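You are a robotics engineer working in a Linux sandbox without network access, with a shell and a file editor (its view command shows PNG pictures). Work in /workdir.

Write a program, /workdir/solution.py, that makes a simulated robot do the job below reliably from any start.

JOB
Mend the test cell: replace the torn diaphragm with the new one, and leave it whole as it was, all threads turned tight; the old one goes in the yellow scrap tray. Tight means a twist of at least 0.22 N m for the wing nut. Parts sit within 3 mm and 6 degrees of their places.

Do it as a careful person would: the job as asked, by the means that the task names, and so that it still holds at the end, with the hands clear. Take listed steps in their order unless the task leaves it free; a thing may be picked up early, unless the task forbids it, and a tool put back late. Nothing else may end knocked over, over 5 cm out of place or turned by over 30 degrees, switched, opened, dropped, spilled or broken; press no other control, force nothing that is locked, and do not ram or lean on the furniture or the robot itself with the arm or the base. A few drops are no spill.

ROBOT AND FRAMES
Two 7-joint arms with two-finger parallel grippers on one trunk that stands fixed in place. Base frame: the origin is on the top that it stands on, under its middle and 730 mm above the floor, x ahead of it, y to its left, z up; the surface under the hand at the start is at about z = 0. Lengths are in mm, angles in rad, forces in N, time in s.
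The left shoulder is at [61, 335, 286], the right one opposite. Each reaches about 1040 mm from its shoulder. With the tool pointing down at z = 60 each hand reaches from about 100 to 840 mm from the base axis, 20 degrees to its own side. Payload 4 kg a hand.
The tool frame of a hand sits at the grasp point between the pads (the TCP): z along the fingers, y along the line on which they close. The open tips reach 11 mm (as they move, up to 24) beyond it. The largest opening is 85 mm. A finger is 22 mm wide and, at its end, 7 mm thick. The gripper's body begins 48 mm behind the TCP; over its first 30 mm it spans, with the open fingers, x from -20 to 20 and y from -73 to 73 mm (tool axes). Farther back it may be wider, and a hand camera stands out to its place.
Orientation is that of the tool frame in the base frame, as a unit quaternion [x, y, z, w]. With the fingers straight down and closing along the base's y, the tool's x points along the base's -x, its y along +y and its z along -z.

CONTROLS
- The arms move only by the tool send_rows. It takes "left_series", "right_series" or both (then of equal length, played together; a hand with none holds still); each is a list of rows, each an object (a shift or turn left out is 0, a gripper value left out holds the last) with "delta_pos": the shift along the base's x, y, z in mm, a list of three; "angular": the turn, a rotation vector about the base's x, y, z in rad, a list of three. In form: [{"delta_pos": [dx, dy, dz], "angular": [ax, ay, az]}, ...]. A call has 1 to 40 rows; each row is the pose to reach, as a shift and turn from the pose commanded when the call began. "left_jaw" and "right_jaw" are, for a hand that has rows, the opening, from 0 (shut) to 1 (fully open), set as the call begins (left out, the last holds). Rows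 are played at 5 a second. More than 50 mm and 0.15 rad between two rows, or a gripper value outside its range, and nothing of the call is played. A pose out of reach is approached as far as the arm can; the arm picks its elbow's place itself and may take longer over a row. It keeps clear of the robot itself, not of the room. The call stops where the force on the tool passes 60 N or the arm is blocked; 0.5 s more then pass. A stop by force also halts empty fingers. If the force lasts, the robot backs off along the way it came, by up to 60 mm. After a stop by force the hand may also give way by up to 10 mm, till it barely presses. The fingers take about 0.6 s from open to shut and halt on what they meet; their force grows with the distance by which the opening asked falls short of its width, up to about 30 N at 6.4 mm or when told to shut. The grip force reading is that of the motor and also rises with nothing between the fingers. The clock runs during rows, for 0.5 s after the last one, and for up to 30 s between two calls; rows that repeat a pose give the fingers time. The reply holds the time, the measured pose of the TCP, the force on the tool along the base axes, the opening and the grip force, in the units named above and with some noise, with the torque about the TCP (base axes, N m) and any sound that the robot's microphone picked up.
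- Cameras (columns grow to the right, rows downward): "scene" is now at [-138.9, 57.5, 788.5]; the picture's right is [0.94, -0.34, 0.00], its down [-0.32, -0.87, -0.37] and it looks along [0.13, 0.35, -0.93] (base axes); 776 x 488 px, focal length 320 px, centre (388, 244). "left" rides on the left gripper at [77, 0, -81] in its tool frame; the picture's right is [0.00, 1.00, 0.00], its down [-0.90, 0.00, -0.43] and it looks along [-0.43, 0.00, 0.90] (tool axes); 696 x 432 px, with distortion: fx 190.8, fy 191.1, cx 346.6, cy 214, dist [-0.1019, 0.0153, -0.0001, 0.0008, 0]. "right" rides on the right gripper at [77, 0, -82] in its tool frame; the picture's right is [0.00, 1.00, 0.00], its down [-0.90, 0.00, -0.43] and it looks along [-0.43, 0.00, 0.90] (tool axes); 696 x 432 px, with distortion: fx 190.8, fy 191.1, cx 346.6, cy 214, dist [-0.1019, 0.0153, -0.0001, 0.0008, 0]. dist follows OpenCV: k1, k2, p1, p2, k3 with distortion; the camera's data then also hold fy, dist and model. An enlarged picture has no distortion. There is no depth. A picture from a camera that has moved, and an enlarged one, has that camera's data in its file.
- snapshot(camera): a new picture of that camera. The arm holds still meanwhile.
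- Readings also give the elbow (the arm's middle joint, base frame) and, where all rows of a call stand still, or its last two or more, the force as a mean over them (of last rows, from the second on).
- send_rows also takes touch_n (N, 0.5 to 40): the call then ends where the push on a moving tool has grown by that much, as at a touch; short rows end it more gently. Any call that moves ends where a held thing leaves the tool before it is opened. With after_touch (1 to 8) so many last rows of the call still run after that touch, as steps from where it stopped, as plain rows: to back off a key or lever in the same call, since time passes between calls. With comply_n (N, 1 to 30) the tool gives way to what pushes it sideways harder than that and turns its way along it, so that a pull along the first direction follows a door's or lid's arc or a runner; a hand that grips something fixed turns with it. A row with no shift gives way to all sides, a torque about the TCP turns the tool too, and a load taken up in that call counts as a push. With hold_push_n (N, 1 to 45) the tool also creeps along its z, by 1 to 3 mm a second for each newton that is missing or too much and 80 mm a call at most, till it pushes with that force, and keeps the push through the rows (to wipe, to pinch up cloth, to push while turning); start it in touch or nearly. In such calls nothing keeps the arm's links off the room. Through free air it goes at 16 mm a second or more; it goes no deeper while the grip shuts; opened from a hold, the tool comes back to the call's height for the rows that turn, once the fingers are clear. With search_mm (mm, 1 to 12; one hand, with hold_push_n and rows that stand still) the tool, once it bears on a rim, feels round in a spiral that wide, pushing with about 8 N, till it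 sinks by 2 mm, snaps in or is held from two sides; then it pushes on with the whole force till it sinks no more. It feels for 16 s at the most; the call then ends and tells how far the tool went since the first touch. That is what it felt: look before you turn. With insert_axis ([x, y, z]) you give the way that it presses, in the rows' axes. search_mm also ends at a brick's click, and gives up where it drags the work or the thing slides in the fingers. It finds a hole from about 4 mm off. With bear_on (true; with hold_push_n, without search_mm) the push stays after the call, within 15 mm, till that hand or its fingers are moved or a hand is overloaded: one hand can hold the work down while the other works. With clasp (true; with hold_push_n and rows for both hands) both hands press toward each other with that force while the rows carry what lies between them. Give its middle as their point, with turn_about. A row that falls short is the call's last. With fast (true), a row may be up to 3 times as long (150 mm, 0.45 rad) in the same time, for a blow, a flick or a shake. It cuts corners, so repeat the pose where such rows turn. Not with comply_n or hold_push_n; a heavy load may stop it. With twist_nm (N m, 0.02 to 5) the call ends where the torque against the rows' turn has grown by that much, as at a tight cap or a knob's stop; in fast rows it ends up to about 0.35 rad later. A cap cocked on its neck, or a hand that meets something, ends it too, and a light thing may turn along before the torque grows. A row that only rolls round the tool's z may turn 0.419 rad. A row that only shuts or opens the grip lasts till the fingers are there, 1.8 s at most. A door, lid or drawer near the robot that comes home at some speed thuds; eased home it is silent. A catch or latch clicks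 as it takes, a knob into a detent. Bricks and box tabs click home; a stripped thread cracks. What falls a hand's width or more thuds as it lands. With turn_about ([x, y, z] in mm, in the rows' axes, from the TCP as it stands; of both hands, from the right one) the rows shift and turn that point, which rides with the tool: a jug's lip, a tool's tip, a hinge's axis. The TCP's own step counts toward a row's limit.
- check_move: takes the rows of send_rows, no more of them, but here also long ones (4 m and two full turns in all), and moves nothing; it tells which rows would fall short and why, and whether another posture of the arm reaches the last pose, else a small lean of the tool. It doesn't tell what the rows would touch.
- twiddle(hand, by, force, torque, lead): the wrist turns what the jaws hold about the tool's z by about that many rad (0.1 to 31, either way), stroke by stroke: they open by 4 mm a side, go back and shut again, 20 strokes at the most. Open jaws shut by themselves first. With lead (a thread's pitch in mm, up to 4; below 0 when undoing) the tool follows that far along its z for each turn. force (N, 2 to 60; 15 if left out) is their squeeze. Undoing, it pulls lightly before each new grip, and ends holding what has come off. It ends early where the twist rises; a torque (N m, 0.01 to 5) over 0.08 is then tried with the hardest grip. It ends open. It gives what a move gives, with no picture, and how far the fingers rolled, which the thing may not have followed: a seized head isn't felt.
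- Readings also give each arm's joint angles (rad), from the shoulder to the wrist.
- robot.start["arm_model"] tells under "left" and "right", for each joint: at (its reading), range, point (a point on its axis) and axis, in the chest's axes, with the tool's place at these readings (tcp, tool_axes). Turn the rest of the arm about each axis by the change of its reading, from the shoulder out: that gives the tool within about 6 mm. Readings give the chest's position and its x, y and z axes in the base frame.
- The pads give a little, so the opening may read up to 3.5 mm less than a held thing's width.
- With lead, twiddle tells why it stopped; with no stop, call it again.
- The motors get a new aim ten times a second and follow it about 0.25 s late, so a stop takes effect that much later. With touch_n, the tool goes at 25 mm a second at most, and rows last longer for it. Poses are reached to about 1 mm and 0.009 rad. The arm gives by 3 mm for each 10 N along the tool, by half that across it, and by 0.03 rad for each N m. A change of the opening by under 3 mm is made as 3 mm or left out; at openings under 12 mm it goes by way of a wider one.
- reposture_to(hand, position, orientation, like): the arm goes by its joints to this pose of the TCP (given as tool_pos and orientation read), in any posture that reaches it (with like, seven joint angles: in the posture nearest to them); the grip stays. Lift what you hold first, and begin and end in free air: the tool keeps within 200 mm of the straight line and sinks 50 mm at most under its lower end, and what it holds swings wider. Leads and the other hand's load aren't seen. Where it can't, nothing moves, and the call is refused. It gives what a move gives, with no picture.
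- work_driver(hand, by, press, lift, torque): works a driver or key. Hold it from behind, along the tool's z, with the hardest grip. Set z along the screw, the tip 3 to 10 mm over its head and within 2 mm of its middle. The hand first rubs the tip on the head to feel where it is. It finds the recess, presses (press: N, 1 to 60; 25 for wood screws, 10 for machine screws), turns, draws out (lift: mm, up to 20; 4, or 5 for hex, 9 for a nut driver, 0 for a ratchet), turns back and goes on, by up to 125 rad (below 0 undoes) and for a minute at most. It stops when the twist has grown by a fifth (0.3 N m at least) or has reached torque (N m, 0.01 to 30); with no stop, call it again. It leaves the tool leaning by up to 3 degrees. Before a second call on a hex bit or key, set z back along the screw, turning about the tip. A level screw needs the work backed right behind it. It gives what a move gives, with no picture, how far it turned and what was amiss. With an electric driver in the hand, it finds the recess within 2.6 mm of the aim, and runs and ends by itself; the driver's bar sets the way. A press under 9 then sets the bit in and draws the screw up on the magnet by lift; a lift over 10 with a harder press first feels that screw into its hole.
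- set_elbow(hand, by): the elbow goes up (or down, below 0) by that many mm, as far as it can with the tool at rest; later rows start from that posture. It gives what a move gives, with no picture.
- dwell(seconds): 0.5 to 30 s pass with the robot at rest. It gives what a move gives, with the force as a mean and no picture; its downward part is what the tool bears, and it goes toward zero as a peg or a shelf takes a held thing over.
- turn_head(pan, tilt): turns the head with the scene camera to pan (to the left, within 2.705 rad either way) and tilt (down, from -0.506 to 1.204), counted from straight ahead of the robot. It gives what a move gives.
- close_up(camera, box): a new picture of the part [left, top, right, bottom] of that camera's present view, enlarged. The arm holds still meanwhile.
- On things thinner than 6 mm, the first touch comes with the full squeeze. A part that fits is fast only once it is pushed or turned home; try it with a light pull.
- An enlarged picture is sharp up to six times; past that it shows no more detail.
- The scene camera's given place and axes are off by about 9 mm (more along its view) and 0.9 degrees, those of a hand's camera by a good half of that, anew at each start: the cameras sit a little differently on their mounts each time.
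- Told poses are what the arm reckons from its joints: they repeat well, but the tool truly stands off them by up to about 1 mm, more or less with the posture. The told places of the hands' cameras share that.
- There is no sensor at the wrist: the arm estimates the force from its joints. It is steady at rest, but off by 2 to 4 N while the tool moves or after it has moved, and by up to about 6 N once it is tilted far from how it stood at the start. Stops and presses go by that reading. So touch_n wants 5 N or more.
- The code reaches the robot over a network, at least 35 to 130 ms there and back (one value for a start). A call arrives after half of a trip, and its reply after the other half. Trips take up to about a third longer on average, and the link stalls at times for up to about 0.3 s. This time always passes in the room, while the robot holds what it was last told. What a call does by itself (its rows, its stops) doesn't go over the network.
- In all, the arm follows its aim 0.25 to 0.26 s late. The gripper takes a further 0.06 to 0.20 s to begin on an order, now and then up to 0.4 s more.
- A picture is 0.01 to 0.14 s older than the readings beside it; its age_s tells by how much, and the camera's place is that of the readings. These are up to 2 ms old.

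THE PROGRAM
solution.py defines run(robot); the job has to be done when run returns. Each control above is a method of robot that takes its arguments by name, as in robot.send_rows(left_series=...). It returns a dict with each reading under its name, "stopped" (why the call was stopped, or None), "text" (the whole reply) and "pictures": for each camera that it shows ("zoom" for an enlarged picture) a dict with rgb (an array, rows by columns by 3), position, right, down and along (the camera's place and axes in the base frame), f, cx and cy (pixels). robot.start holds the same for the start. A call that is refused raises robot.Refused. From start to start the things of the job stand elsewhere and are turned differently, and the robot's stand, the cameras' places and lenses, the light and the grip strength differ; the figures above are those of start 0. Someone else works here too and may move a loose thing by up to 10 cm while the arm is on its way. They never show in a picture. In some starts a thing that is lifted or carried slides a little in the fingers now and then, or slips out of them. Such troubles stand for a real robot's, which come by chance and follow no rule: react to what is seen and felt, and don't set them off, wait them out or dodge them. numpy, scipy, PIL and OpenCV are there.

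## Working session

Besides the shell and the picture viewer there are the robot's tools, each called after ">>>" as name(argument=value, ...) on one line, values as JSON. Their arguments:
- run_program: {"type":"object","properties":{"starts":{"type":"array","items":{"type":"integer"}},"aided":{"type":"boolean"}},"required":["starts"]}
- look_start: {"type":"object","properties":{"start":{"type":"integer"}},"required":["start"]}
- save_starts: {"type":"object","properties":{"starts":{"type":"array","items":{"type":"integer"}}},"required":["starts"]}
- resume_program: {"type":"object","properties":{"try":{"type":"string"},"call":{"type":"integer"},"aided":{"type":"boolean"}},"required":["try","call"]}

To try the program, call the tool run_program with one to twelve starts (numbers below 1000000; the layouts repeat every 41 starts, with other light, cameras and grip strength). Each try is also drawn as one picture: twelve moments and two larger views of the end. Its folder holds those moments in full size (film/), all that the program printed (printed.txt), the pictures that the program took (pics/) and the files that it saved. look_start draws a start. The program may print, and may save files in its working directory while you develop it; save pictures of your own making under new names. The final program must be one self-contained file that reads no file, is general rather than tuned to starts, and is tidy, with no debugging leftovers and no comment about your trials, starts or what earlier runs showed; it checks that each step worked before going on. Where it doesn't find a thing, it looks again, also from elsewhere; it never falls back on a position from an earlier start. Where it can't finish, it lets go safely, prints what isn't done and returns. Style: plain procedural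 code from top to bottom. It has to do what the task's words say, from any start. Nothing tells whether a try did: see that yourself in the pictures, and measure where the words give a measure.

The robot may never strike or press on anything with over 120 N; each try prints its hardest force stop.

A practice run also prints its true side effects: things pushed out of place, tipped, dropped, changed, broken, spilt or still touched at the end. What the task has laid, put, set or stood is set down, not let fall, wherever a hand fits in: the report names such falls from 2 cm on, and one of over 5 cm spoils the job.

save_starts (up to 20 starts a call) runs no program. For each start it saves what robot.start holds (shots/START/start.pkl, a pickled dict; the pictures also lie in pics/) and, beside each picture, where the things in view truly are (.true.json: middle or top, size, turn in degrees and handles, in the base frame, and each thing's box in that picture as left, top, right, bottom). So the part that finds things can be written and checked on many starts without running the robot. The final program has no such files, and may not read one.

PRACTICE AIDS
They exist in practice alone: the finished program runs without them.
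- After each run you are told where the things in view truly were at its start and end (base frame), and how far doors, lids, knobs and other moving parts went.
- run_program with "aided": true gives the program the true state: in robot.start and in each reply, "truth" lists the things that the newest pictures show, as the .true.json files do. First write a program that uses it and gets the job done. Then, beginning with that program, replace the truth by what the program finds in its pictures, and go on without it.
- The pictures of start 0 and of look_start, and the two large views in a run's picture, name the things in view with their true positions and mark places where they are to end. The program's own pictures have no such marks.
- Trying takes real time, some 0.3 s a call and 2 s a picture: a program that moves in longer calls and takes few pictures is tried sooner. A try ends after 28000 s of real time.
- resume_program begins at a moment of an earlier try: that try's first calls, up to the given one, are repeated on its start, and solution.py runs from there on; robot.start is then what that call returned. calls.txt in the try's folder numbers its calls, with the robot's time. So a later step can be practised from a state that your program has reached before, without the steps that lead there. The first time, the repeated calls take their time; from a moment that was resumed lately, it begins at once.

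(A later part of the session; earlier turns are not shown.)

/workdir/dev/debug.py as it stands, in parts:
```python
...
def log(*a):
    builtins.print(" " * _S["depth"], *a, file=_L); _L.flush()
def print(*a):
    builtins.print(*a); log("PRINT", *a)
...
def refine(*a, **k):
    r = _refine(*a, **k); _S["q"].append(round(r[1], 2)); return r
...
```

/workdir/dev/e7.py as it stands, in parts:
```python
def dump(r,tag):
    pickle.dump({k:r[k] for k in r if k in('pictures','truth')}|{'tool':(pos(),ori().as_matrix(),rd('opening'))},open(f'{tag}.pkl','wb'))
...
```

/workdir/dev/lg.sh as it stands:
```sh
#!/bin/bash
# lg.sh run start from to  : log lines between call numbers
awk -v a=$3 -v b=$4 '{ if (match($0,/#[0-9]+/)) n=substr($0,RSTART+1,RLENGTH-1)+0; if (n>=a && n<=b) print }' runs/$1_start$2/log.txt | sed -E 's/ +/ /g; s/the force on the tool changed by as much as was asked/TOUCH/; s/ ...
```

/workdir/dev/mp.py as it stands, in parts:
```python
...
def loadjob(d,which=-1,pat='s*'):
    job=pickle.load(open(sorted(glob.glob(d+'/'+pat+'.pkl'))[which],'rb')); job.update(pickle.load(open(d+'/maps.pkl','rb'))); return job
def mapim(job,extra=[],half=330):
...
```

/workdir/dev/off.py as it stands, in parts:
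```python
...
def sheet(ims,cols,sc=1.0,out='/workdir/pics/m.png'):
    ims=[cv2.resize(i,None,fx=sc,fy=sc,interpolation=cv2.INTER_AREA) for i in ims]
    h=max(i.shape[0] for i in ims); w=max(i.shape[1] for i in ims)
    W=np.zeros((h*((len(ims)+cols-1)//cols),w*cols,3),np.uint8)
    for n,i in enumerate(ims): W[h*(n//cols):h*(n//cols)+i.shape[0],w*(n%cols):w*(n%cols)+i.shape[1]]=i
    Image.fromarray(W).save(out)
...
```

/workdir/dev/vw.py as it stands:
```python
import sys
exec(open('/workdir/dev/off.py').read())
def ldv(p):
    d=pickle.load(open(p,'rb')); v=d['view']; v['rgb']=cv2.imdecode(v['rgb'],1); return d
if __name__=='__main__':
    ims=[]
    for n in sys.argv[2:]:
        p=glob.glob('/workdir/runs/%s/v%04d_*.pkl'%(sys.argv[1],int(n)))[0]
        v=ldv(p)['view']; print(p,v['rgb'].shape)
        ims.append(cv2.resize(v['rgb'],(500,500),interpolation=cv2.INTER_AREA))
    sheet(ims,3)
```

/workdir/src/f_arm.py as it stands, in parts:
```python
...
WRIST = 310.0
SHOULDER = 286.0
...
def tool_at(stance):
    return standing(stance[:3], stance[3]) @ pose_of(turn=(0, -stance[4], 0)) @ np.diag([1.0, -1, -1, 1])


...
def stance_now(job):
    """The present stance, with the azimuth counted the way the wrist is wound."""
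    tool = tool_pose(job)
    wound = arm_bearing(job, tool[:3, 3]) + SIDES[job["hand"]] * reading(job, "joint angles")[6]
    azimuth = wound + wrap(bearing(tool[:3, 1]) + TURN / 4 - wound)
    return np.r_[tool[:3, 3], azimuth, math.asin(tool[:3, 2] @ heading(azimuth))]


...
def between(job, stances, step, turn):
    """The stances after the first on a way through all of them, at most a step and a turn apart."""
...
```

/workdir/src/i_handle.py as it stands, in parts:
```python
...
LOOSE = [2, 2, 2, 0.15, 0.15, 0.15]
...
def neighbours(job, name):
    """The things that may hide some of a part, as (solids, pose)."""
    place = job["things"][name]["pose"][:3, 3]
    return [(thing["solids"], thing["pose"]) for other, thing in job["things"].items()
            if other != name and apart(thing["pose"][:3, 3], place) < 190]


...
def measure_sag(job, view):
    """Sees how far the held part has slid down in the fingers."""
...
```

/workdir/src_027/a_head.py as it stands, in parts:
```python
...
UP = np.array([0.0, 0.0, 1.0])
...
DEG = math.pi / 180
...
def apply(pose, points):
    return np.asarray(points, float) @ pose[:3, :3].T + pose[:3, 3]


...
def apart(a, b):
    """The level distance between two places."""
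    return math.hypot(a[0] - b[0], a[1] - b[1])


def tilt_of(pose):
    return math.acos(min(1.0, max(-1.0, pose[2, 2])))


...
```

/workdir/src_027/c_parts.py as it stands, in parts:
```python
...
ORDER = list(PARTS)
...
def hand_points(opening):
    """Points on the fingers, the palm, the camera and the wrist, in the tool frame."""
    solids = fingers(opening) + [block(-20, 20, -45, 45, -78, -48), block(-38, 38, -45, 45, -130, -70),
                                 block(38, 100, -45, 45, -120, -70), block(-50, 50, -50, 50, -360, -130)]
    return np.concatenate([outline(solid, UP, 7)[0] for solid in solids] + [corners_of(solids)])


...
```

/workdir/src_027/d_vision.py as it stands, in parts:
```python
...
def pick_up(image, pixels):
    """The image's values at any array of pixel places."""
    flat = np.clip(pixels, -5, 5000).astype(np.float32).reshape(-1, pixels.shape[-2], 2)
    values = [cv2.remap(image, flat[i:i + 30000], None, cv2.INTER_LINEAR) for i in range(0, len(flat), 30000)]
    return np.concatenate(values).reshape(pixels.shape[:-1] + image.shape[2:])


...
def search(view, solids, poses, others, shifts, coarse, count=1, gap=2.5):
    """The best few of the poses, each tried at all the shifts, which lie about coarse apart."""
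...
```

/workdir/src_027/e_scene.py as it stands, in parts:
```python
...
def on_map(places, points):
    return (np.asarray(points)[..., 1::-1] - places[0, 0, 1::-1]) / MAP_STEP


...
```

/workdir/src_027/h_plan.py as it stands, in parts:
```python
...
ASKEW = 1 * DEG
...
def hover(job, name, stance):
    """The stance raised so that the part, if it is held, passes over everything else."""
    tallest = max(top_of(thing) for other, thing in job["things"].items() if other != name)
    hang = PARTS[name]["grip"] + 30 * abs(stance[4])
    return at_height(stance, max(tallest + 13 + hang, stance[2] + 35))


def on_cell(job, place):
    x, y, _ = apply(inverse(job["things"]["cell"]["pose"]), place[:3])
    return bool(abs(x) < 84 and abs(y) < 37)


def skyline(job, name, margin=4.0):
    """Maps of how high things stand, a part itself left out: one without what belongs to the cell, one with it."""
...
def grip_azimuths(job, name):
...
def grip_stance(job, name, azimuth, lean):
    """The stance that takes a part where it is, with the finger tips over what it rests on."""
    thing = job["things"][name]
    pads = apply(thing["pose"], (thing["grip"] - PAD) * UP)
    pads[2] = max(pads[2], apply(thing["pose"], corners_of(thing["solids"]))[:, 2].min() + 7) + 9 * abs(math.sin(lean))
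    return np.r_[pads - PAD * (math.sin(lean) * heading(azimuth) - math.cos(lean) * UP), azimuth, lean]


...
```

```bash
cd /workdir; nproc; cat > dev/t18.py <<'E'
import sys
sys.argv=sys.argv[:1]
exec(open('/workdir/dev/vw.py').read().split('if __name__')[0])
from multiprocessing import Pool
cv2.setNumThreads(1)
TN={"first wing nut": "wing nut", "second wing nut": "wing nut", "cover": "cell cover"}
def one(p):
    d=ldv(p); job=d['state']; v=d['view']; name=d['args'][0]
    if len(d['args'])>1: return None
    th=job['things'][name]; pose=th['pose']
    if tilt_of(pose)>ASKEW: return None
    o=neighbours(job,name)
    q0=refine(v,th['solids'],pose,o,np.zeros(6),reaches=(.25,))[1]
    if q0<0.2: return None
    p1,q1=refine(v,th['solids'],pose,o,LOOSE,reaches=(1.5,1,.6,.4,.3,.25))
    tr=[t for t in d['truth'] or [] if t['name']==TN.get(name,name) and np.linalg.norm(np.array(t['centre'])[:2]-pose[:2,3])<10]
    return p,name,on_cell(job,pose[:3,3]),q0,q1,tilt_of(p1)/DEG,p1[2,3]-pose[2,3],(tr[0]['tilt'],tr[0]['centre'][2]) if tr else None
if __name__=='__main__':
    P=sorted(glob.glob('/workdir/runs/02[478]_start*/v*_locate.pkl'))
    with Pool(4) as pl: R=[r for r in pl.map(one,P,8) if r]
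    pickle.dump(R,open('/tmp/t18.pkl','wb'))
    for name in ORDER:
      for oc in (False,True):
        r=[x for x in R if x[1]==name and x[2]==oc]
        if r:
            a=np.array([x[3:7] for x in r]); print(name,oc,len(r),'q0',np.percentile(a[:,0],[0,5,50]),'gain',np.percentile(a[:,1]-a[:,0],[50,95,100]),'tilt',np.percentile(a[:,2],[50,95,100]),'dz',np.percentile(a[:,3],[0,50,100]))
    for x in R:
        if x[4]-x[3]>0.09 or (x[7] and x[7][0] not in (0,180)): print(x[0][14:],x[1],x[2],np.array(x[3:7]),x[7])
E
time python3 dev/t18.py
```

```text
2
first wing nut False 86 q0 [0.24 0.39 0.5 ] gain [0.03 0.12 0.14] tilt [0.86 1.86 3.93] dz [-0.36  0.72  2.08]
second wing nut False 75 q0 [0.25 0.31 0.46] gain [0.04 0.09 0.14] tilt [1.14 1.94 4.07] dz [-0.9   0.48  1.77]
cover False 81 q0 [0.33 0.39 0.53] gain [0.02 0.06 0.15] tilt [0.36 0.59 0.73] dz [-0.34  0.49  1.58]
cover True 71 q0 [0.23 0.3  0.4 ] gain [0.02 0.06 0.08] tilt [0.39 0.81 1.71] dz [-1.01  0.59  1.78]
spring cap False 74 q0 [0.23 0.25 0.66] gain [0.   0.02 0.04] tilt [0.19 0.91 2.13] dz [-0.68  0.18  0.79]
spring cap True 71 q0 [0.24 0.52 0.64] gain [0.02 0.05 0.09] tilt [0.2  0.39 2.62] dz [-0.5   0.47  1.05]
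spring False 76 q0 [0.39 0.43 0.51] gain [0.02 0.04 0.06] tilt [0.54 1.17 1.36] dz [-1.59 -0.54  1.06]
spring True 68 q0 [0.37 0.39 0.46] gain [0.02 0.04 0.07] tilt [0.78 1.47 1.94] dz [-0.97 -0.24  1.08]
piston False 70 q0 [0.39 0.42 0.5 ] gain [0.02 0.04 0.06] tilt [0.88 1.05 1.16] dz [-0.23  0.6   0.95]
piston True 69 q0 [0.37 0.41 0.48] gain [0.03 0.06 0.08] tilt [0.24 1.4  1.62] dz [-0.66  0.76  1.76]
clamp ring False 74 q0 [0.42 0.47 0.56] gain [0.02 0.05 0.05] tilt [0.43 0.97 1.11] dz [-0.56  0.12  0.69]
clamp ring True 69 q0 [0.29 0.48 0.55] gain [0.02 0.09 0.22] tilt [0.24 0.46 4.13] dz [-0.18  0.35  2.51]
torn diaphragm False 35 q0 [0.35 0.42 0.55] gain [0.05 0.19 0.23] tilt [0.91 1.16 1.29] dz [-3.29 -0.65  0.02]
torn diaphragm True 35 q0 [0.42 0.47 0.55] gain [0.01 0.02 0.03] tilt [0.32 0.54 0.64] dz [-0.93 -0.39  0.18]
new diaphragm False 34 q0 [0.48 0.49 0.56] gain [0.08 0.12 0.14] tilt [0.69 1.08 1.09] dz [-1.28 -0.85 -0.45]
new diaphragm True 34 q0 [0.4  0.44 0.56] gain [0.02 0.04 0.07] tilt [0.24 0.33 0.99] dz [-0.9  -0.49  0.25]
024_start17/v0215_locate.pkl second wing nut False [0.38 0.48 1.18 1.23] (0, 14.0)
024_start19/v0355_locate.pkl new diaphragm False [ 0.55  0.65  0.34 -1.08] (0, 10.0)
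024_start19/v0550_locate.pkl first wing nut False [0.36 0.49 0.88 0.07] (0, 14.0)
024_start20/v0131_locate.pkl first wing nut False [ 0.26  0.38  1.68 -0.14] (0, 14.0)
024_start20/v0135_locate.pkl first wing nut False [0.24 0.36 3.93 0.38] (0, 14.0)
024_start20/v0151_locate.pkl first wing nut False [ 0.24  0.38  0.91 -0.21] (0, 14.0)
024_start20/v0228_locate.pkl second wing nut False [0.33 0.46 4.07 0.33] (0, 14.0)
024_start21/v0355_locate.pkl new diaphragm False [ 0.49  0.61  1.06 -1.04] (0, 10.0)
024_start22/v0357_locate.pkl new diaphragm False [ 0.61  0.71  0.99 -0.7 ] (0, 10.0)
024_start25/v0355_locate.pkl new diaphragm False [ 0.49  0.63  0.86 -1.21] (0, 10.0)
024_start3/v0139_locate.pkl first wing nut False [0.4  0.51 2.09 1.32] (0, 14.0)
024_start3/v0172_locate.pkl first wing nut False [ 0.45  0.59  0.67 -0.05] (0, 14.0)
024_start3/v0383_locate.pkl new diaphragm False [ 0.54  0.65  0.64 -0.98] (0, 10.0)
024_start3/v0579_locate.pkl first wing nut False [0.43 0.56 0.76 0.92] (0, 14.0)
024_start36/v0398_locate.pkl torn diaphragm False [ 0.57  0.67  0.68 -1.38] (0, 14.0)
024_start36/v0407_locate.pkl new diaphragm False [ 0.51  0.62  1.08 -1.01] (0, 10.0)
027_start17/v0350_locate.pkl new diaphragm False [ 0.56  0.67  0.76 -0.98] (0, 10.0)
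027_start27/v0349_locate.pkl torn diaphragm False [ 0.42  0.61  0.86 -1.9 ] (0, 14.0)
027_start28/v0350_locate.pkl torn diaphragm False [ 0.42  0.62  0.87 -2.41] (0, 14.0)
027_start28/v0356_locate.pkl new diaphragm False [ 0.58  0.7   0.6  -1.08] (0, 10.0)
027_start28/v0567_locate.pkl first wing nut False [0.46 0.57 1.57 1.36] (0, 14.0)
027_start31/v0354_locate.pkl new diaphragm False [ 0.62  0.72  0.64 -0.87] (0, 10.0)
027_start32/v0346_locate.pkl torn diaphragm False [ 0.43  0.6   1.14 -2.09] (0, 14.0)
027_start32/v0352_locate.pkl new diaphragm False [ 0.57  0.69  0.91 -0.93] (0, 10.0)
027_start37/v0341_locate.pkl new diaphragm False [ 0.56  0.67  1.07 -0.94] (0, 10.0)
027_start38/v0348_locate.pkl torn diaphragm False [ 0.55  0.65  0.97 -0.85] (0, 14.0)
028_start41/v0499_locate.pkl second wing nut False [0.39 0.5  1.68 0.9 ] (0, 14.0)
028_start43/v0304_locate.pkl clamp ring True [0.54 0.66 0.3  1.01] (0, 46.0)
028_start43/v0354_locate.pkl new diaphragm False [ 0.6   0.71  0.55 -0.81] (0, 10.0)
028_start46/v0348_locate.pkl torn diaphragm False [ 0.35  0.58  0.61 -3.29] (0, 14.0)
028_start48/v0354_locate.pkl torn diaphragm False [ 0.43  0.53  1.01 -1.43] (0, 14.0)
028_start50/v0358_locate.pkl new diaphragm False [ 0.59  0.68  0.86 -0.76] (0, 10.0)
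028_start54/v0414_locate.pkl clamp ring True [0.29 0.51 4.13 2.51] (176, 48.0)
028_start54/v0621_locate.pkl cover True [ 0.23  0.25  0.84 -0.33] (4, 73.0)
028_start54/v0639_locate.pkl cover True [ 0.27  0.3   0.96 -1.01] (4, 73.0)
028_start57/v0496_locate.pkl second wing nut False [0.55 0.64 1.88 0.48] (0, 14.0)
028_start77/v0434_locate.pkl new diaphragm False [ 0.55  0.68  0.87 -1.13] (0, 10.0)
028_start77/v0471_locate.pkl clamp ring True [0.56 0.66 0.13 0.82] (0, 46.0)
028_start77/v0538_locate.pkl cover False [0.39 0.54 0.51 0.66] (0, 19.0)
028_start77/v0554_locate.pkl cover False [0.39 0.53 0.6  0.78] (0, 19.0)
real	1m52.990s
user	3m29.355s
sys	0m12.702s
```

```bash
cd /workdir; cat > dev/st2.py <<'E'
import re,glob,pickle,numpy as np
np.set_printoptions(precision=2,suppress=True)
def vec(s): return np.array([float(x) for x in s.replace(',',' ').split()])
rows=[]
for f in sorted(glob.glob('/workdir/runs/02[3-8]_start*/log.txt')):
    T=open(f).read().split('\n'); A=None; B=[]; E=[]; true=[]; phase=0; inseat=False; last=None
    for l in T:
        if '< survey' in l:
            m=re.search(r"'cell': \(array\(\[(.*?)\]",l); A=vec(m[1])[:2]
        if "> carry ['new diaphragm'" in l: phase=1
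        m=re.search(r"< locate \['(spring cap|spring|piston|clamp ring|torn diaphragm)'\].* at \[(.*?)\] err \[(.*?)\]",l)
        if m and not phase and A is not None and np.linalg.norm(vec(m[2])[:2]-A)<5:
            B.append(vec(m[2])[:2]); true.append(vec(m[2])[:2]-vec(m[3])[:2])
        if '> bring' in l: inseat="'seat'" in l
        m=re.search(r"< measure_sag.*False (.*?) in hand .* err \[(.*?)\]",l)
        if m and inseat: E.append((m[1],vec(m[2])[:2]))
    if len(B)>3 and len(E)>3:
        tr=np.mean(true,0); d=dict(E); e=np.mean(list(d.values()),0); ideal=tr+e
        b=np.median(B,0); rows.append((A-ideal,b-ideal,np.std(list(d.values()),0)))
        print(f.split('/')[3],'A',A-ideal,'B',b-ideal,'sdB',np.std(B,0),'sdE',rows[-1][2])
R=np.array(rows)
for w in (0,.25,.5,.75,1): 
    n=np.linalg.norm((1-w)*R[:,0]+w*R[:,1],axis=1); print(w,np.sqrt((n**2).mean()).round(2),n.max().round(2))
E
python3 dev/st2.py
```

```text
023_start0 A [ 0.03 -0.2 ] B [-0.37 -0.58] sdB [0.21 0.34] sdE [0.22 0.2 ]
023_start1 A [0.68 0.74] B [ 0.59 -0.35] sdB [0.14 0.41] sdE [0.44 0.44]
023_start10 A [-0.41  0.9 ] B [-0.53  0.68] sdB [0.17 0.37] sdE [0.26 0.44]
023_start13 A [0.89 0.97] B [-0.78  0.6 ] sdB [0.61 0.44] sdE [0.32 0.39]
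023_start14 A [0.46 0.74] B [0.29 0.11] sdB [0.08 0.32] sdE [0. 0.]
023_start35 A [-0.07  0.06] B [-0.47 -0.46] sdB [0.33 0.35] sdE [0.34 0.39]
023_start5 A [0.61 0.63] B [0.16 0.11] sdB [0.09 0.52] sdE [0.61 0.4 ]
023_start6 A [0.32 0.58] B [ 0.04 -0.02] sdB [0.37 0.34] sdE [0.27 0.33]
023_start7 A [-0.98  0.06] B [-1.18  0.44] sdB [0.36 0.11] sdE [0.12 0.4 ]
024_start0 A [0.07 0.39] B [-0.04 -0.61] sdB [0.15 0.36] sdE [0.38 0.26]
024_start14 A [0.41 0.69] B [-0.18  0.14] sdB [0.25 0.13] sdE [0.61 0.38]
024_start17 A [0.4  0.03] B [-0.76  0.03] sdB [0.46 0.66] sdE [0.61 0.39]
024_start18 A [0.1  0.89] B [-0.45  0.14] sdB [0.25 0.21] sdE [0.39 0.6 ]
024_start19 A [0.43 0.32] B [-0.29 -0.51] sdB [0.2  0.15] sdE [0.23 0.27]
024_start21 A [0.38 1.02] B [-0.48  0.25] sdB [0.33 0.2 ] sdE [0.46 0.37]
024_start22 A [0.5  0.99] B [-0.02  0.28] sdB [0.3  0.29] sdE [0.63 0.43]
024_start24 A [0.17 0.72] B [-0.28 -0.05] sdB [0.24 0.35] sdE [0.34 0.48]
024_start25 A [0.64 0.24] B [-0.17  0.26] sdB [0.39 0.42] sdE [0.68 0.33]
024_start3 A [0.2  0.62] B [-0.19 -0.16] sdB [0.25 0.48] sdE [0.48 0.48]
027_start17 A [-0.04  0.89] B [-0.6   0.76] sdB [0.16 0.49] sdE [0.53 0.3 ]
027_start20 A [0.05 0.26] B [-0.26 -0.16] sdB [0.17 0.31] sdE [0.62 0.34]
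027_start27 A [0.47 0.44] B [-0.29  0.09] sdB [0.45 0.2 ] sdE [0.6  0.39]
027_start28 A [0.12 0.94] B [-1.01  0.58] sdB [0.52 0.18] sdE [0.51 0.26]
027_start29 A [0.33 0.99] B [ 0.03 -0.14] sdB [0.13 0.45] sdE [0.59 0.36]
027_start31 A [0.8  0.31] B [ 0.58 -0.15] sdB [0.58 0.44] sdE [0.52 0.33]
027_start32 A [0.23 0.59] B [-1.08 -0.06] sdB [0.65 0.35] sdE [0.3  0.43]
027_start33 A [0.35 0.99] B [0.2  0.29] sdB [0.16 0.51] sdE [0.31 0.36]
027_start34 A [0.34 0.85] B [-0.07  0.05] sdB [0.08 0.42] sdE [0.5 0.3]
027_start37 A [-0.11  0.52] B [-0.59 -0.64] sdB [0.21 0.49] sdE [0.5 0.5]
027_start38 A [0.17 0.58] B [-0.07  0.  ] sdB [0.19 0.34] sdE [0.28 0.37]
028_start30 A [0.24 0.7 ] B [-0.27  0.34] sdB [0.17 0.3 ] sdE [0.44 0.36]
028_start34 A [0.69 1.16] B [0.22 0.26] sdB [0.22 0.47] sdE [0.35 0.51]
028_start40 A [-0.47  0.92] B [-0.49 -0.06] sdB [0.11 0.52] sdE [0.29 0.24]
028_start41 A [0.24 0.25] B [-0.39 -0.  ] sdB [0.3  0.33] sdE [0.55 0.29]
028_start43 A [0.99 0.33] B [-0.12 -0.13] sdB [0.31 0.29] sdE [0.33 0.39]
028_start46 A [0.   0.14] B [-0.74 -0.02] sdB [0.89 0.18] sdE [0.83 0.56]
028_start48 A [ 0.5  -0.23] B [ 0.12 -0.27] sdB [0.4  0.27] sdE [0.35 0.31]
028_start50 A [0.42 0.98] B [-0.15 -0.04] sdB [0.28 0.36] sdE [0.52 0.57]
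028_start52 A [0.34 0.76] B [-0.27  0.36] sdB [0.27 0.13] sdE [0.72 0.51]
028_start54 A [0.48 0.96] B [-0.31  0.42] sdB [0.16 0.34] sdE [0.64 0.56]
028_start57 A [-1.45  0.6 ] B [-0.67  0.18] sdB [0.22 0.14] sdE [0.43 0.62]
028_start77 A [-0.24  0.39] B [-0.44 -0.31] sdB [0.14 0.59] sdE [0.43 0.16]
0 0.85 1.57
0.25 0.69 1.35
0.5 0.57 1.13
0.75 0.53 1.18
1 0.59 1.26
```

```bash
cd /workdir; grep -v "^ *#" runs/028_start43/log.txt | sed -E 's/ +/ /g; s/np.float64//g; s/array//g' | grep -n -E "first wing|PRINT|allot_parking|survey" | cut -c1-330 | head -70; ls runs/028_start43/s*.pkl | tr '\n' ' '; cat dev/mp.py
```

```text
1: > survey [] #0
7: < survey [] #37 False {'cell': (([226.54, 227.49, 0. ]), 44.7), 'tray': (([394.54, 350.49, 0. ]), 45.0), 'new diaphragm': (([ 55.54, 142.49, 0. ]), 90.0)}[3.15 2.65 9.05] checks 8 cpu 59.3
8: < plan_stroke ['first wing nut'] #38 0.924 checks 1 cpu 0.0
10: > allot_parking [] #39
14: < plan_taking ['first wing nut'] #47 (([178.14, 179.58, 99. , 0.78, 0. ]), ([234.19, 340.59, 38. , 0.78, 0. ])) checks 2 cpu 0.1
18: < allot_parking [] #53 False {'cover': (([-35., 179.]), 0), 'clamp ring': (([134., 101.]), 0), 'second wing nut': (([318., 213.]), 0), 'first wing nut': (([234., 341.]), 0), 'piston': (([357., 252.]), 0), 'spring': (([205., 107.]), 0), 'spring cap': (([188., 351.]), 0)} MISSING [] checks 14 cpu 5.0
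19: > unscrew ['first wing nut'] #53
20: > reach_nut ['first wing nut'] #53
21: < locate ['first wing nut'] #56 0.638 q [0.64, 0.62, 0.46] at [177.97 179.08 61. ] err [-0.03 1.08 -0. ] yaw 44.7 true -135.0 tilt 0/0.0 checks 0 cpu 0.8
22: < reach_nut ['first wing nut'] #61 False checks 0 cpu 0.9
28: < note_grip ['first wing nut'] #116 False in hand [-0.8 0. 38.68] n34 checks 0 cpu 0.1
29: < unscrew ['first wing nut'] #119 False checks 0 cpu 1.3
30: > carry ['first wing nut', 'parking'] #119
31: > bring ['first wing nut', 'parking'] #119
33: < measure_sag [] #122 False first wing nut in hand [-0.8 0. 38.68] err [ 0.04 0.58 -1.09] yaw 74.6 true 74.0 tilt 1/0.3 checks 0 cpu 0.1
35: < bring ['first wing nut', 'parking'] #126 [234.19 340.59 0. ] checks 1 cpu 0.7
36: > release ['first wing nut'] #126
37: < locate ['first wing nut'] #129 0.585 q [0.55, 0.58, 0.39] at [235.3 341.05 -0. ] err [ 0.3 1.05 -0. ] yaw 75.1 true 74.0 tilt 0/0.0 checks 0 cpu 1.2
38: < release ['first wing nut'] #129 True checks 0 cpu 1.2
39: < carry ['first wing nut', 'parking'] #129 False checks 1 cpu 1.9
271: > start_thread ['first wing nut'] #571
272: > pick ['first wing nut', 'on_stud'] #571
273: > over_cell ['first wing nut'] #571
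274: < over_cell ['first wing nut'] #575 False checks 0 cpu 0.0
275: < plan_taking ['first wing nut'] #575 False checks 0 cpu 0.0
276: < plan_taking ['first wing nut'] #577 (([234.65, 338.63, 39.08, 1.31, 0.14]), ([233.53, 338.18, 39.08, 1.3 , 0.14])) checks 2 cpu 0.1
277: < locate ['first wing nut'] #579 0.579 q [0.52, 0.58, 0.41] at [234.96 341.44 -0. ] err [-0.04 1.44 -0. ] yaw 75.0 true 74.0 tilt 0/0.0 checks 0 cpu 1.1
278: < note_grip ['first wing nut'] #584 False in hand [-3.09 0. 39.16] n28 checks 0 cpu 0.1
279: > bring ['first wing nut', 'parking'] #585
281: < measure_sag [] #588 False first wing nut in hand [-3.09 0. 39.16] err [-0.29 1.37 -0.7 ] yaw 74.5 true 74.0 tilt 0/0.1 checks 0 cpu 0.0
283: < bring ['first wing nut', 'parking'] #592 [234.19 340.59 0. ] checks 1 cpu 0.4
284: > release ['first wing nut'] #592
285: < locate ['first wing nut'] #595 0.58 q [0.58, 0.55, 0.31] at [235.17 340.74 0. ] err [0.17 0.74 0. ] yaw 75.1 true 74.0 tilt 0/0.0 checks 0 cpu 1.0
286: < release ['first wing nut'] #595 True checks 0 cpu 1.0
287: < pick ['first wing nut', 'on_stud'] #595 False checks 3 cpu 3.5
288: > pick ['first wing nut', 'on_stud'] #595
289: < plan_taking ['first wing nut'] #595 False checks 0 cpu 0.0
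290: < plan_taking ['first wing nut'] #597 (([234.53, 338.32, 39.08, 1.31, 0.14]), ([233.53, 338.18, 39.08, 1.3 , 0.14])) checks 2 cpu 0.1
291: < locate ['first wing nut'] #599 0.591 q [0.59, 0.55, 0.57] at [235.02 340.8 -0. ] err [ 0.02 0.8 -0. ] yaw 73.0 true 74.0 tilt 0/0.0 checks 0 cpu 1.0
292: < note_grip ['first wing nut'] #604 False in hand [-2.39 0. 39.25] n28 checks 0 cpu 0.1
293: > bring ['first wing nut', 'parking'] #605
295: < measure_sag [] #608 False first wing nut in hand [-2.39 0. 39.25] err [-0.26 1.26 -0.2 ] yaw 74.7 true 75.0 tilt 0/0.4 checks 0 cpu 0.1
297: < bring ['first wing nut', 'parking'] #612 [234.19 340.59 0. ] checks 1 cpu 0.7
298: > release ['first wing nut'] #612
299: < locate ['first wing nut'] #615 0.543 q [0.53, 0.54, 0.46] at [234.19 341.22 0. ] err [0.19 1.22 0. ] yaw 75.5 true 75.0 tilt 0/0.0 checks 0 cpu 0.7
300: < release ['first wing nut'] #615 True checks 0 cpu 0.7
301: < pick ['first wing nut', 'on_stud'] #615 False checks 3 cpu 3.2
302: > pick ['first wing nut', 'on_stud'] #615
303: < plan_taking ['first wing nut'] #615 False checks 0 cpu 0.0
304: < plan_taking ['first wing nut'] #617 (([233.56, 338.79, 39.08, 1.32, 0.14]), ([233.53, 338.18, 39.08, 1.3 , 0.14])) checks 2 cpu 0.0
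305: < locate ['first wing nut'] #619 0.555 q [0.49, 0.55, 0.49] at [234.14 341.29 0. ] err [0.14 1.29 0. ] yaw 75.4 true 75.0 tilt 0/0.0 checks 0 cpu 1.0
306: < note_grip ['first wing nut'] #624 False in hand [-3.53 0. 39. ] n28 checks 0 cpu 0.1
307: > bring ['first wing nut', 'parking'] #625
309: < measure_sag [] #628 False first wing nut in hand [-3.53 0. 39. ] err [ 0.27 1.17 -0.6 ] yaw 74.8 true 75.0 tilt 0/0.1 checks 0 cpu 0.0
311: < bring ['first wing nut', 'parking'] #632 [234.19 340.59 0. ] checks 1 cpu 0.5
312: > release ['first wing nut'] #632
313: < locate ['first wing nut'] #635 0.547 q [0.53, 0.55, 0.27] at [234.78 341.2 0. ] err [-0.22 1.2 0. ] yaw 75.5 true 75.0 tilt 0/0.0 checks 0 cpu 1.0
314: < release ['first wing nut'] #635 True checks 0 cpu 1.0
315: < pick ['first wing nut', 'on_stud'] #635 False checks 3 cpu 3.3
316: > pick ['first wing nut', 'on_stud'] #635
317: < plan_taking ['first wing nut'] #635 False checks 0 cpu 0.0
318: < plan_taking ['first wing nut'] #637 (([234.16, 338.77, 39.08, 1.32, 0.14]), ([233.53, 338.18, 39.08, 1.3 , 0.14])) checks 2 cpu 0.1
319: < locate ['first wing nut'] #639 0.57 q [0.55, 0.57, 0.45] at [234.31 340.84 -0. ] err [-0.69 0.84 -0. ] yaw 75.4 true 75.0 tilt 0/0.0 checks 0 cpu 0.8
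320: < note_grip ['first wing nut'] #644 False in hand [-2.15 0. 38.17] n24 checks 0 cpu 0.1
321: > bring ['first wing nut', 'parking'] #645
323: < measure_sag [] #648 False first wing nut in hand [-2.15 0. 38.17] err [-0.29 0.68 0.3 ] yaw 74.5 true 75.0 tilt 1/0.6 checks 0 cpu 0.0
325: < bring ['first wing nut', 'parking'] #652 [234.19 340.59 0. ] checks 1 cpu 0.7
326: > release ['first wing nut'] #652
327: < locate ['first wing nut'] #655 0.565 q [0.54, 0.57, 0.39] at [234.16 342. 0. ] err [0.16 1. 0. ] yaw 75.3 true 75.0 tilt 0/0.0 checks 0 cpu 0.9
328: < release ['first wing nut'] #655 True checks 0 cpu 0.9
runs/028_start43/s0053_reach_nut.pkl runs/028_start43/s0053_unscrew.pkl runs/028_start43/s0119_carry.pkl runs/028_start43/s0129_reach_nut.pkl runs/028_start43/s0129_unscrew.pkl runs/028_start43/s0204_carry.pkl runs/028_start43/s0214_carry.pkl runs/028_start43/s0238_carry.pkl runs/028_start43/s0259_carry.pkl runs/028_start43/s0279_carry.pkl runs/028_start43/s0300_carry.pkl runs/028_start43/s0320_carry.pkl runs/028_start43/s0345_carry.pkl runs/028_start43/s0399_carry.pkl runs/028_start43/s0420_carry.pkl runs/028_start43/s0441_carry.pkl runs/028_start43/s0461_carry.pkl runs/028_start43/s0482_carry.pkl runs/028_start43/s0503_start_thread.pkl runs/028_start43/s0571_start_thread.pkl runs/028_start43/s0695_clear_away.pkl exec(open('/workdir/dev/off.py').read())
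def loadjob(d,which=-1,pat='s*'):
    job=pickle.load(open(sorted(glob.glob(d+'/'+pat+'.pkl'))[which],'rb')); job.update(pickle.load(open(d+'/maps.pkl','rb'))); return job
def mapim(job,extra=[],half=330):
    g=job['ground']; im=np.where((g>0)[...,None],np.stack([120+g/2.2,60+0*g,60+0*g],-1),(215,215,215)).astype(np.uint8)
    for n,t in job['things'].items():
        f=footprint(job["places"],t["solids"],t["pose"])>0
        im[f]={'cell':(60,60,60),'tray':(220,200,0),'cover':(0,120,200),'new diaphragm':(255,0,0)}.get(n,(0,150,0))
    r=np.linalg.norm(job['places']-job['bases']['right'],axis=2)
    for R in (300,500,700,750): im[np.abs(r-R)<1]=(0,0,255)
    im=cv2.resize(im,None,fx=2,fy=2,interpolation=cv2.INTER_NEAREST)
    for p,c in extra: cv2.circle(im,tuple(int(v*2) for v in on_map(job['places'],np.array(p,float)[None])[0]),3,c,-1)
    im=im[420-half:420+half,420-half:420+half]
    return np.ascontiguousarray(im)
if __name__=='__main__':
    ims=[]
    for s in sys.argv[2:]:
        job=loadjob('/workdir/runs/%s_start%s'%(sys.argv[1],s)); im=mapim(job)
        cv2.putText(im,s,(10,30),0,1,(255,255,255),2); ims.append(im)
    print(job['places'][0,0],job['places'][0,-1],job['places'][-1,0])
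    sheet(ims,3,0.8)
```

```bash
cd /workdir; cat > dev/t19.py <<'E'
import sys
exec(open('/workdir/dev/mp.py').read().split('if __name__')[0])
d='/workdir/runs/028_start43'
job=loadjob(d,0,'s0571*'); name='first wing nut'
reachable=lambda *a,**k:True
th=job['things'][name]; pts=hand_points(th['opening'])
def why(maps,points,stances):
    shoulder = job["bases"][job["hand"]] + SHOULDER * UP
    for stance in between(job, stances, 25, 0.25)[::-1]:
        tool = tool_at(stance)
        wrist, palm = apply(tool, [-WRIST * UP, -0.5 * WRIST * UP])
        if (apart(wrist, shoulder) < 232 or np.linalg.norm(wrist - shoulder) > 712 or any(apart(palm, base) < 120 for base in job["bases"].values())):
            return 'reach',stance,apart(wrist, shoulder),np.linalg.norm(wrist - shoulder)
        placed = apply(tool, points)
        h = pick_up(maps[not on_cell(job, stance)], on_map(job["places"], placed)[None])[0]
        b=placed[:, 2] + 1 < h
        if b.any(): return 'hit',stance,points[b][:3],placed[b][:3],h[b][:3]
print(job['bases'],stance_now(job))
for az in grip_azimuths(job,name):
    st=grip_stance(job,name,az,0); ab=hover(job,name,st)
    for m in (4,1): print(az/DEG,m,why(skyline(job,name,m),pts,[ab,ab,st]))
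job0=loadjob(d,0,'s0119*'); 
for az in np.arange(0,120,15)*DEG:
    job=job0
    st=np.r_[job['lots'][name]['pose'][:2,3],38,az,0]; ab=hover(job,name,st)
    print('at parking',az/DEG,why(skyline(job,name),pts,[ab,ab,st]))
sheet([mapim(loadjob(d,0,'s0571*'))],1)
E
python3 dev/t19.py; dev/lg.sh 028 43 119 122 220
```

```text
{'right': array([  60., -330.,    0.]), 'left': array([ 60., 330.,   0.])} [274.6  274.8  141.4    0.81   0.  ]
75.11583975369389 4 ('reach', array([235.3 , 341.05, 142.  ,   1.31,   0.  ]), 693.5668204645101, np.float64(713.1556172746741))
75.11583975369389 1 ('reach', array([235.3 , 341.05, 142.  ,   1.31,   0.  ]), 693.5668204645101, np.float64(713.1556172746741))
at parking 0.0 ('hit', array([234.19, 340.59,  38.  ,   0.  ,   0.  ]), array([[ 14.  ,  44.  , -17.02],
       [ 14.  ,  44.  , -13.12]]), array([[248.19, 296.59,  55.02],
       [248.19, 296.59,  51.12]]), array([58.99, 58.99], dtype=float32))
at parking 14.999999999999998 ('hit', array([234.19, 340.59,  38.  ,   0.26,   0.  ]), array([[ 14.  ,  39.  , -13.12],
       [ 14.  ,  44.  , -17.02],
       [ 10.5 ,  44.  , -13.12]]), array([[257.8 , 306.54,  51.12],
       [259.1 , 301.71,  55.02],
       [255.72, 300.81,  51.12]]), array([57.19, 61.  , 61.  ], dtype=float32))
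at parking 29.999999999999996 ('hit', array([234.19, 340.59,  38.  ,   0.52,   0.  ]), array([[  8.  ,  34.  ,   5.88],
       [  8.  ,  34.  ,  13.21],
       [ 14.  ,  44.  , -17.02]]), array([[258.12, 315.15,  32.12],
       [258.12, 315.15,  24.79],
       [268.31, 309.49,  55.02]]), array([35.41, 35.41, 61.  ], dtype=float32))
at parking 45.0 ('hit', array([234.19, 340.59,  38.  ,   0.79,   0.  ]), array([[ -3.5 ,  44.  , -13.12],
       [-10.5 ,  44.  , -13.12],
       [-14.  ,  44.  , -17.02]]), array([[262.83, 307.  ,  51.12],
       [257.88, 302.05,  51.12],
       [255.4 , 299.58,  55.02]]), array([61., 61., 61.], dtype=float32))
at parking 59.99999999999999 ('hit', array([234.19, 340.59,  38.  ,   1.05,   0.  ]), array([[-14.  ,  39.  , -13.12],
       [-10.5 ,  44.  , -13.12],
       [-14.  ,  44.  , -17.02]]), array([[260.96, 308.97,  51.12],
       [267.04, 309.5 ,  51.12],
       [265.29, 306.47,  55.02]]), array([61., 61., 61.], dtype=float32))
at parking 75.0 ('reach', array([234.19, 340.59, 142.  ,   1.31,   0.  ]), 692.8455180177975, np.float64(712.4541471823645))
at parking 90.0 ('reach', array([234.19, 340.59, 142.  ,   1.57,   0.  ]), 692.8455180177975, np.float64(712.4541471823645))
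at parking 105.0 ('reach', array([234.19, 340.59, 142.  ,   1.83,   0.  ]), 692.8455180177975, np.float64(712.4541471823645))
 #119 send1 t254 [178.9 179. 145.5] az52.9 F [-0.1, -0.2, -2.5] Tz 0.01 o 8.0 e621 j3 0.07 j7 -0.38 
 < unscrew ['first wing nut'] #119 False cpu 1.3
 > carry ['first wing nut', 'parking'] #119
 > bring ['first wing nut', 'parking'] #119
 #121 send5 t256 [234. 341. 144.6] az74.6 F [1.2, -0.3, -2.4] Tz -0.03 o 8.0 e475 j3 -0.02 j7 -0.02 
 > lower_onto [] #121
 < measure_sag [] #122 False first wing nut in hand [-0.8 0. 38.68] err [ 0.04 0.58 -1.09] yaw 74.6 true 74.0 tilt 1/0.3 cpu 0.1
```

```bash
cd /workdir; grep -h -B3 -A3 SHORT runs/028_start34/log.txt runs/028_start48/log.txt | sed -E 's/ +/ /g' | cut -c1-330; sed -n 1,60p dev/t17.py
```

```text
 #356 CHK 24 [ 43.13 215.52 117.19] az30 lean8 right hand would fall short: row 11, 12, 13, 14, 15, 16, 17, 18, 19, 20, 21, 22, 23, 24 (row 11: the arm would meet the other arm; short by 21.0 mm and 0.017 rad; no clear posture reaches the last pose from here; it does with the tool turned by [0.227, 0.122, 
 < plan_taking ['new diaphragm'] #358 (array([ 42.88, 217.12, 32.08, 0.26, 0.14]), array([224.53, 225. , 68.08, 0.78, 0.14])) checks 7 cpu 0.2
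 #359 send6 t628 [ 42.1 216.8 239.8] az14.8 F [0.6, 1.0, -1.5] Tz 0.15 o 35.5 e622 j3 -0.50 j7 -1.68 
 #360 send3 t630 [ 43.3 217.2 160.4] az14.7 F [0.5, 0.1, -1.5] Tz 0.05 o 35.5 e603 j3 -0.46 j7 -1.74 SHORT right hand out of reach, approached as far as the arm can: row 3 (row 3: the arm would meet the other arm; short by 43.0 mm and 0.0 rad)
 #361 send7 t632 [227.4 226.1 240.2] az38.2 F [1.2, 0.7, -1.6] Tz 0.13 o 35.5 e585 j3 -0.63 j7 -0.86 
 #363 send8 t634 [ 16.6 176.9 240.1] az56.9 F [1.1, 2.6, -2.4] Tz 0.21 o 85.1 e627 j3 -0.74 j7 -1.00 
 #364 TRUTH blanking plug [-196.0, -42.0, 12.0] yaw -138.0 tilt 0
--
 > survey [] #0
 > cell_seen_from_above [] #0
 #1 send2 t17 [ 415.6 -633.5 350.7] az180.0 F [1.5, -2.2, 0.2] Tz -0.05 o 85.1 e678 j3 0.21 j7 -2.37 
 #2 send3 t18 [542. -29.2 395.3] az180.0 F [0.3, -0.6, 1.9] Tz -0.02 o 85.1 e558 j3 -0.08 j7 2.49 SHORT left hand out of reach, approached as far as the arm can: row 3 (row 3: joint 6 at its end (1 is at the shoulder); short by 6.0 mm and 0.0 rad)
 #3 send22 t24 [386.2 708.8 394.5] az-93.9 F [-0.4, -1.4, 0.8] Tz 0.06 o 85.1 e660 j3 0.31 j7 2.60 
 #5 send10 t27 [ 376.8 -549. 349.8] az-109.0 F [0.8, -1.7, 0.5] Tz -0.05 o 85.1 e700 j3 0.00 j7 -1.29 
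 #6 send9 t29 [ 342.7 -473.5 350.1] az-45.0 F [1.3, -0.8, -0.4] Tz -0.02 o 85.1 e707 j3 -0.11 j7 -0.31 
exec(open('/workdir/dev/mp.py').read().split('if __name__')[0])
def upgrade(job):
    for n,t in job['things'].items():
        if n in PARTS: job['things'][n]=dict(PARTS[n],pose=t['pose'])
    return job
if __name__=='__main__':
    job=upgrade(loadjob('/workdir/runs/024_start17',0,'s0540*'))
    def reachable(*a): return True
    name='first wing nut'
    job['things'][name]['pose']=standing((235.6,76.7,0),34*DEG)
    t=time.time(); p=plan_fetching(job,name,on_stud); print(p and (p[0][:3],p[0][3:]/DEG,p[1]),job['things'][name]['width'],time.time()-t)
    a=mapim(job)
    b=np.array(Image.open(sorted(glob.glob('/workdir/runs/024_start17/pics/*_right.png'))[-8]).convert('RGB'))
    sheet([a,b],2,1)
```

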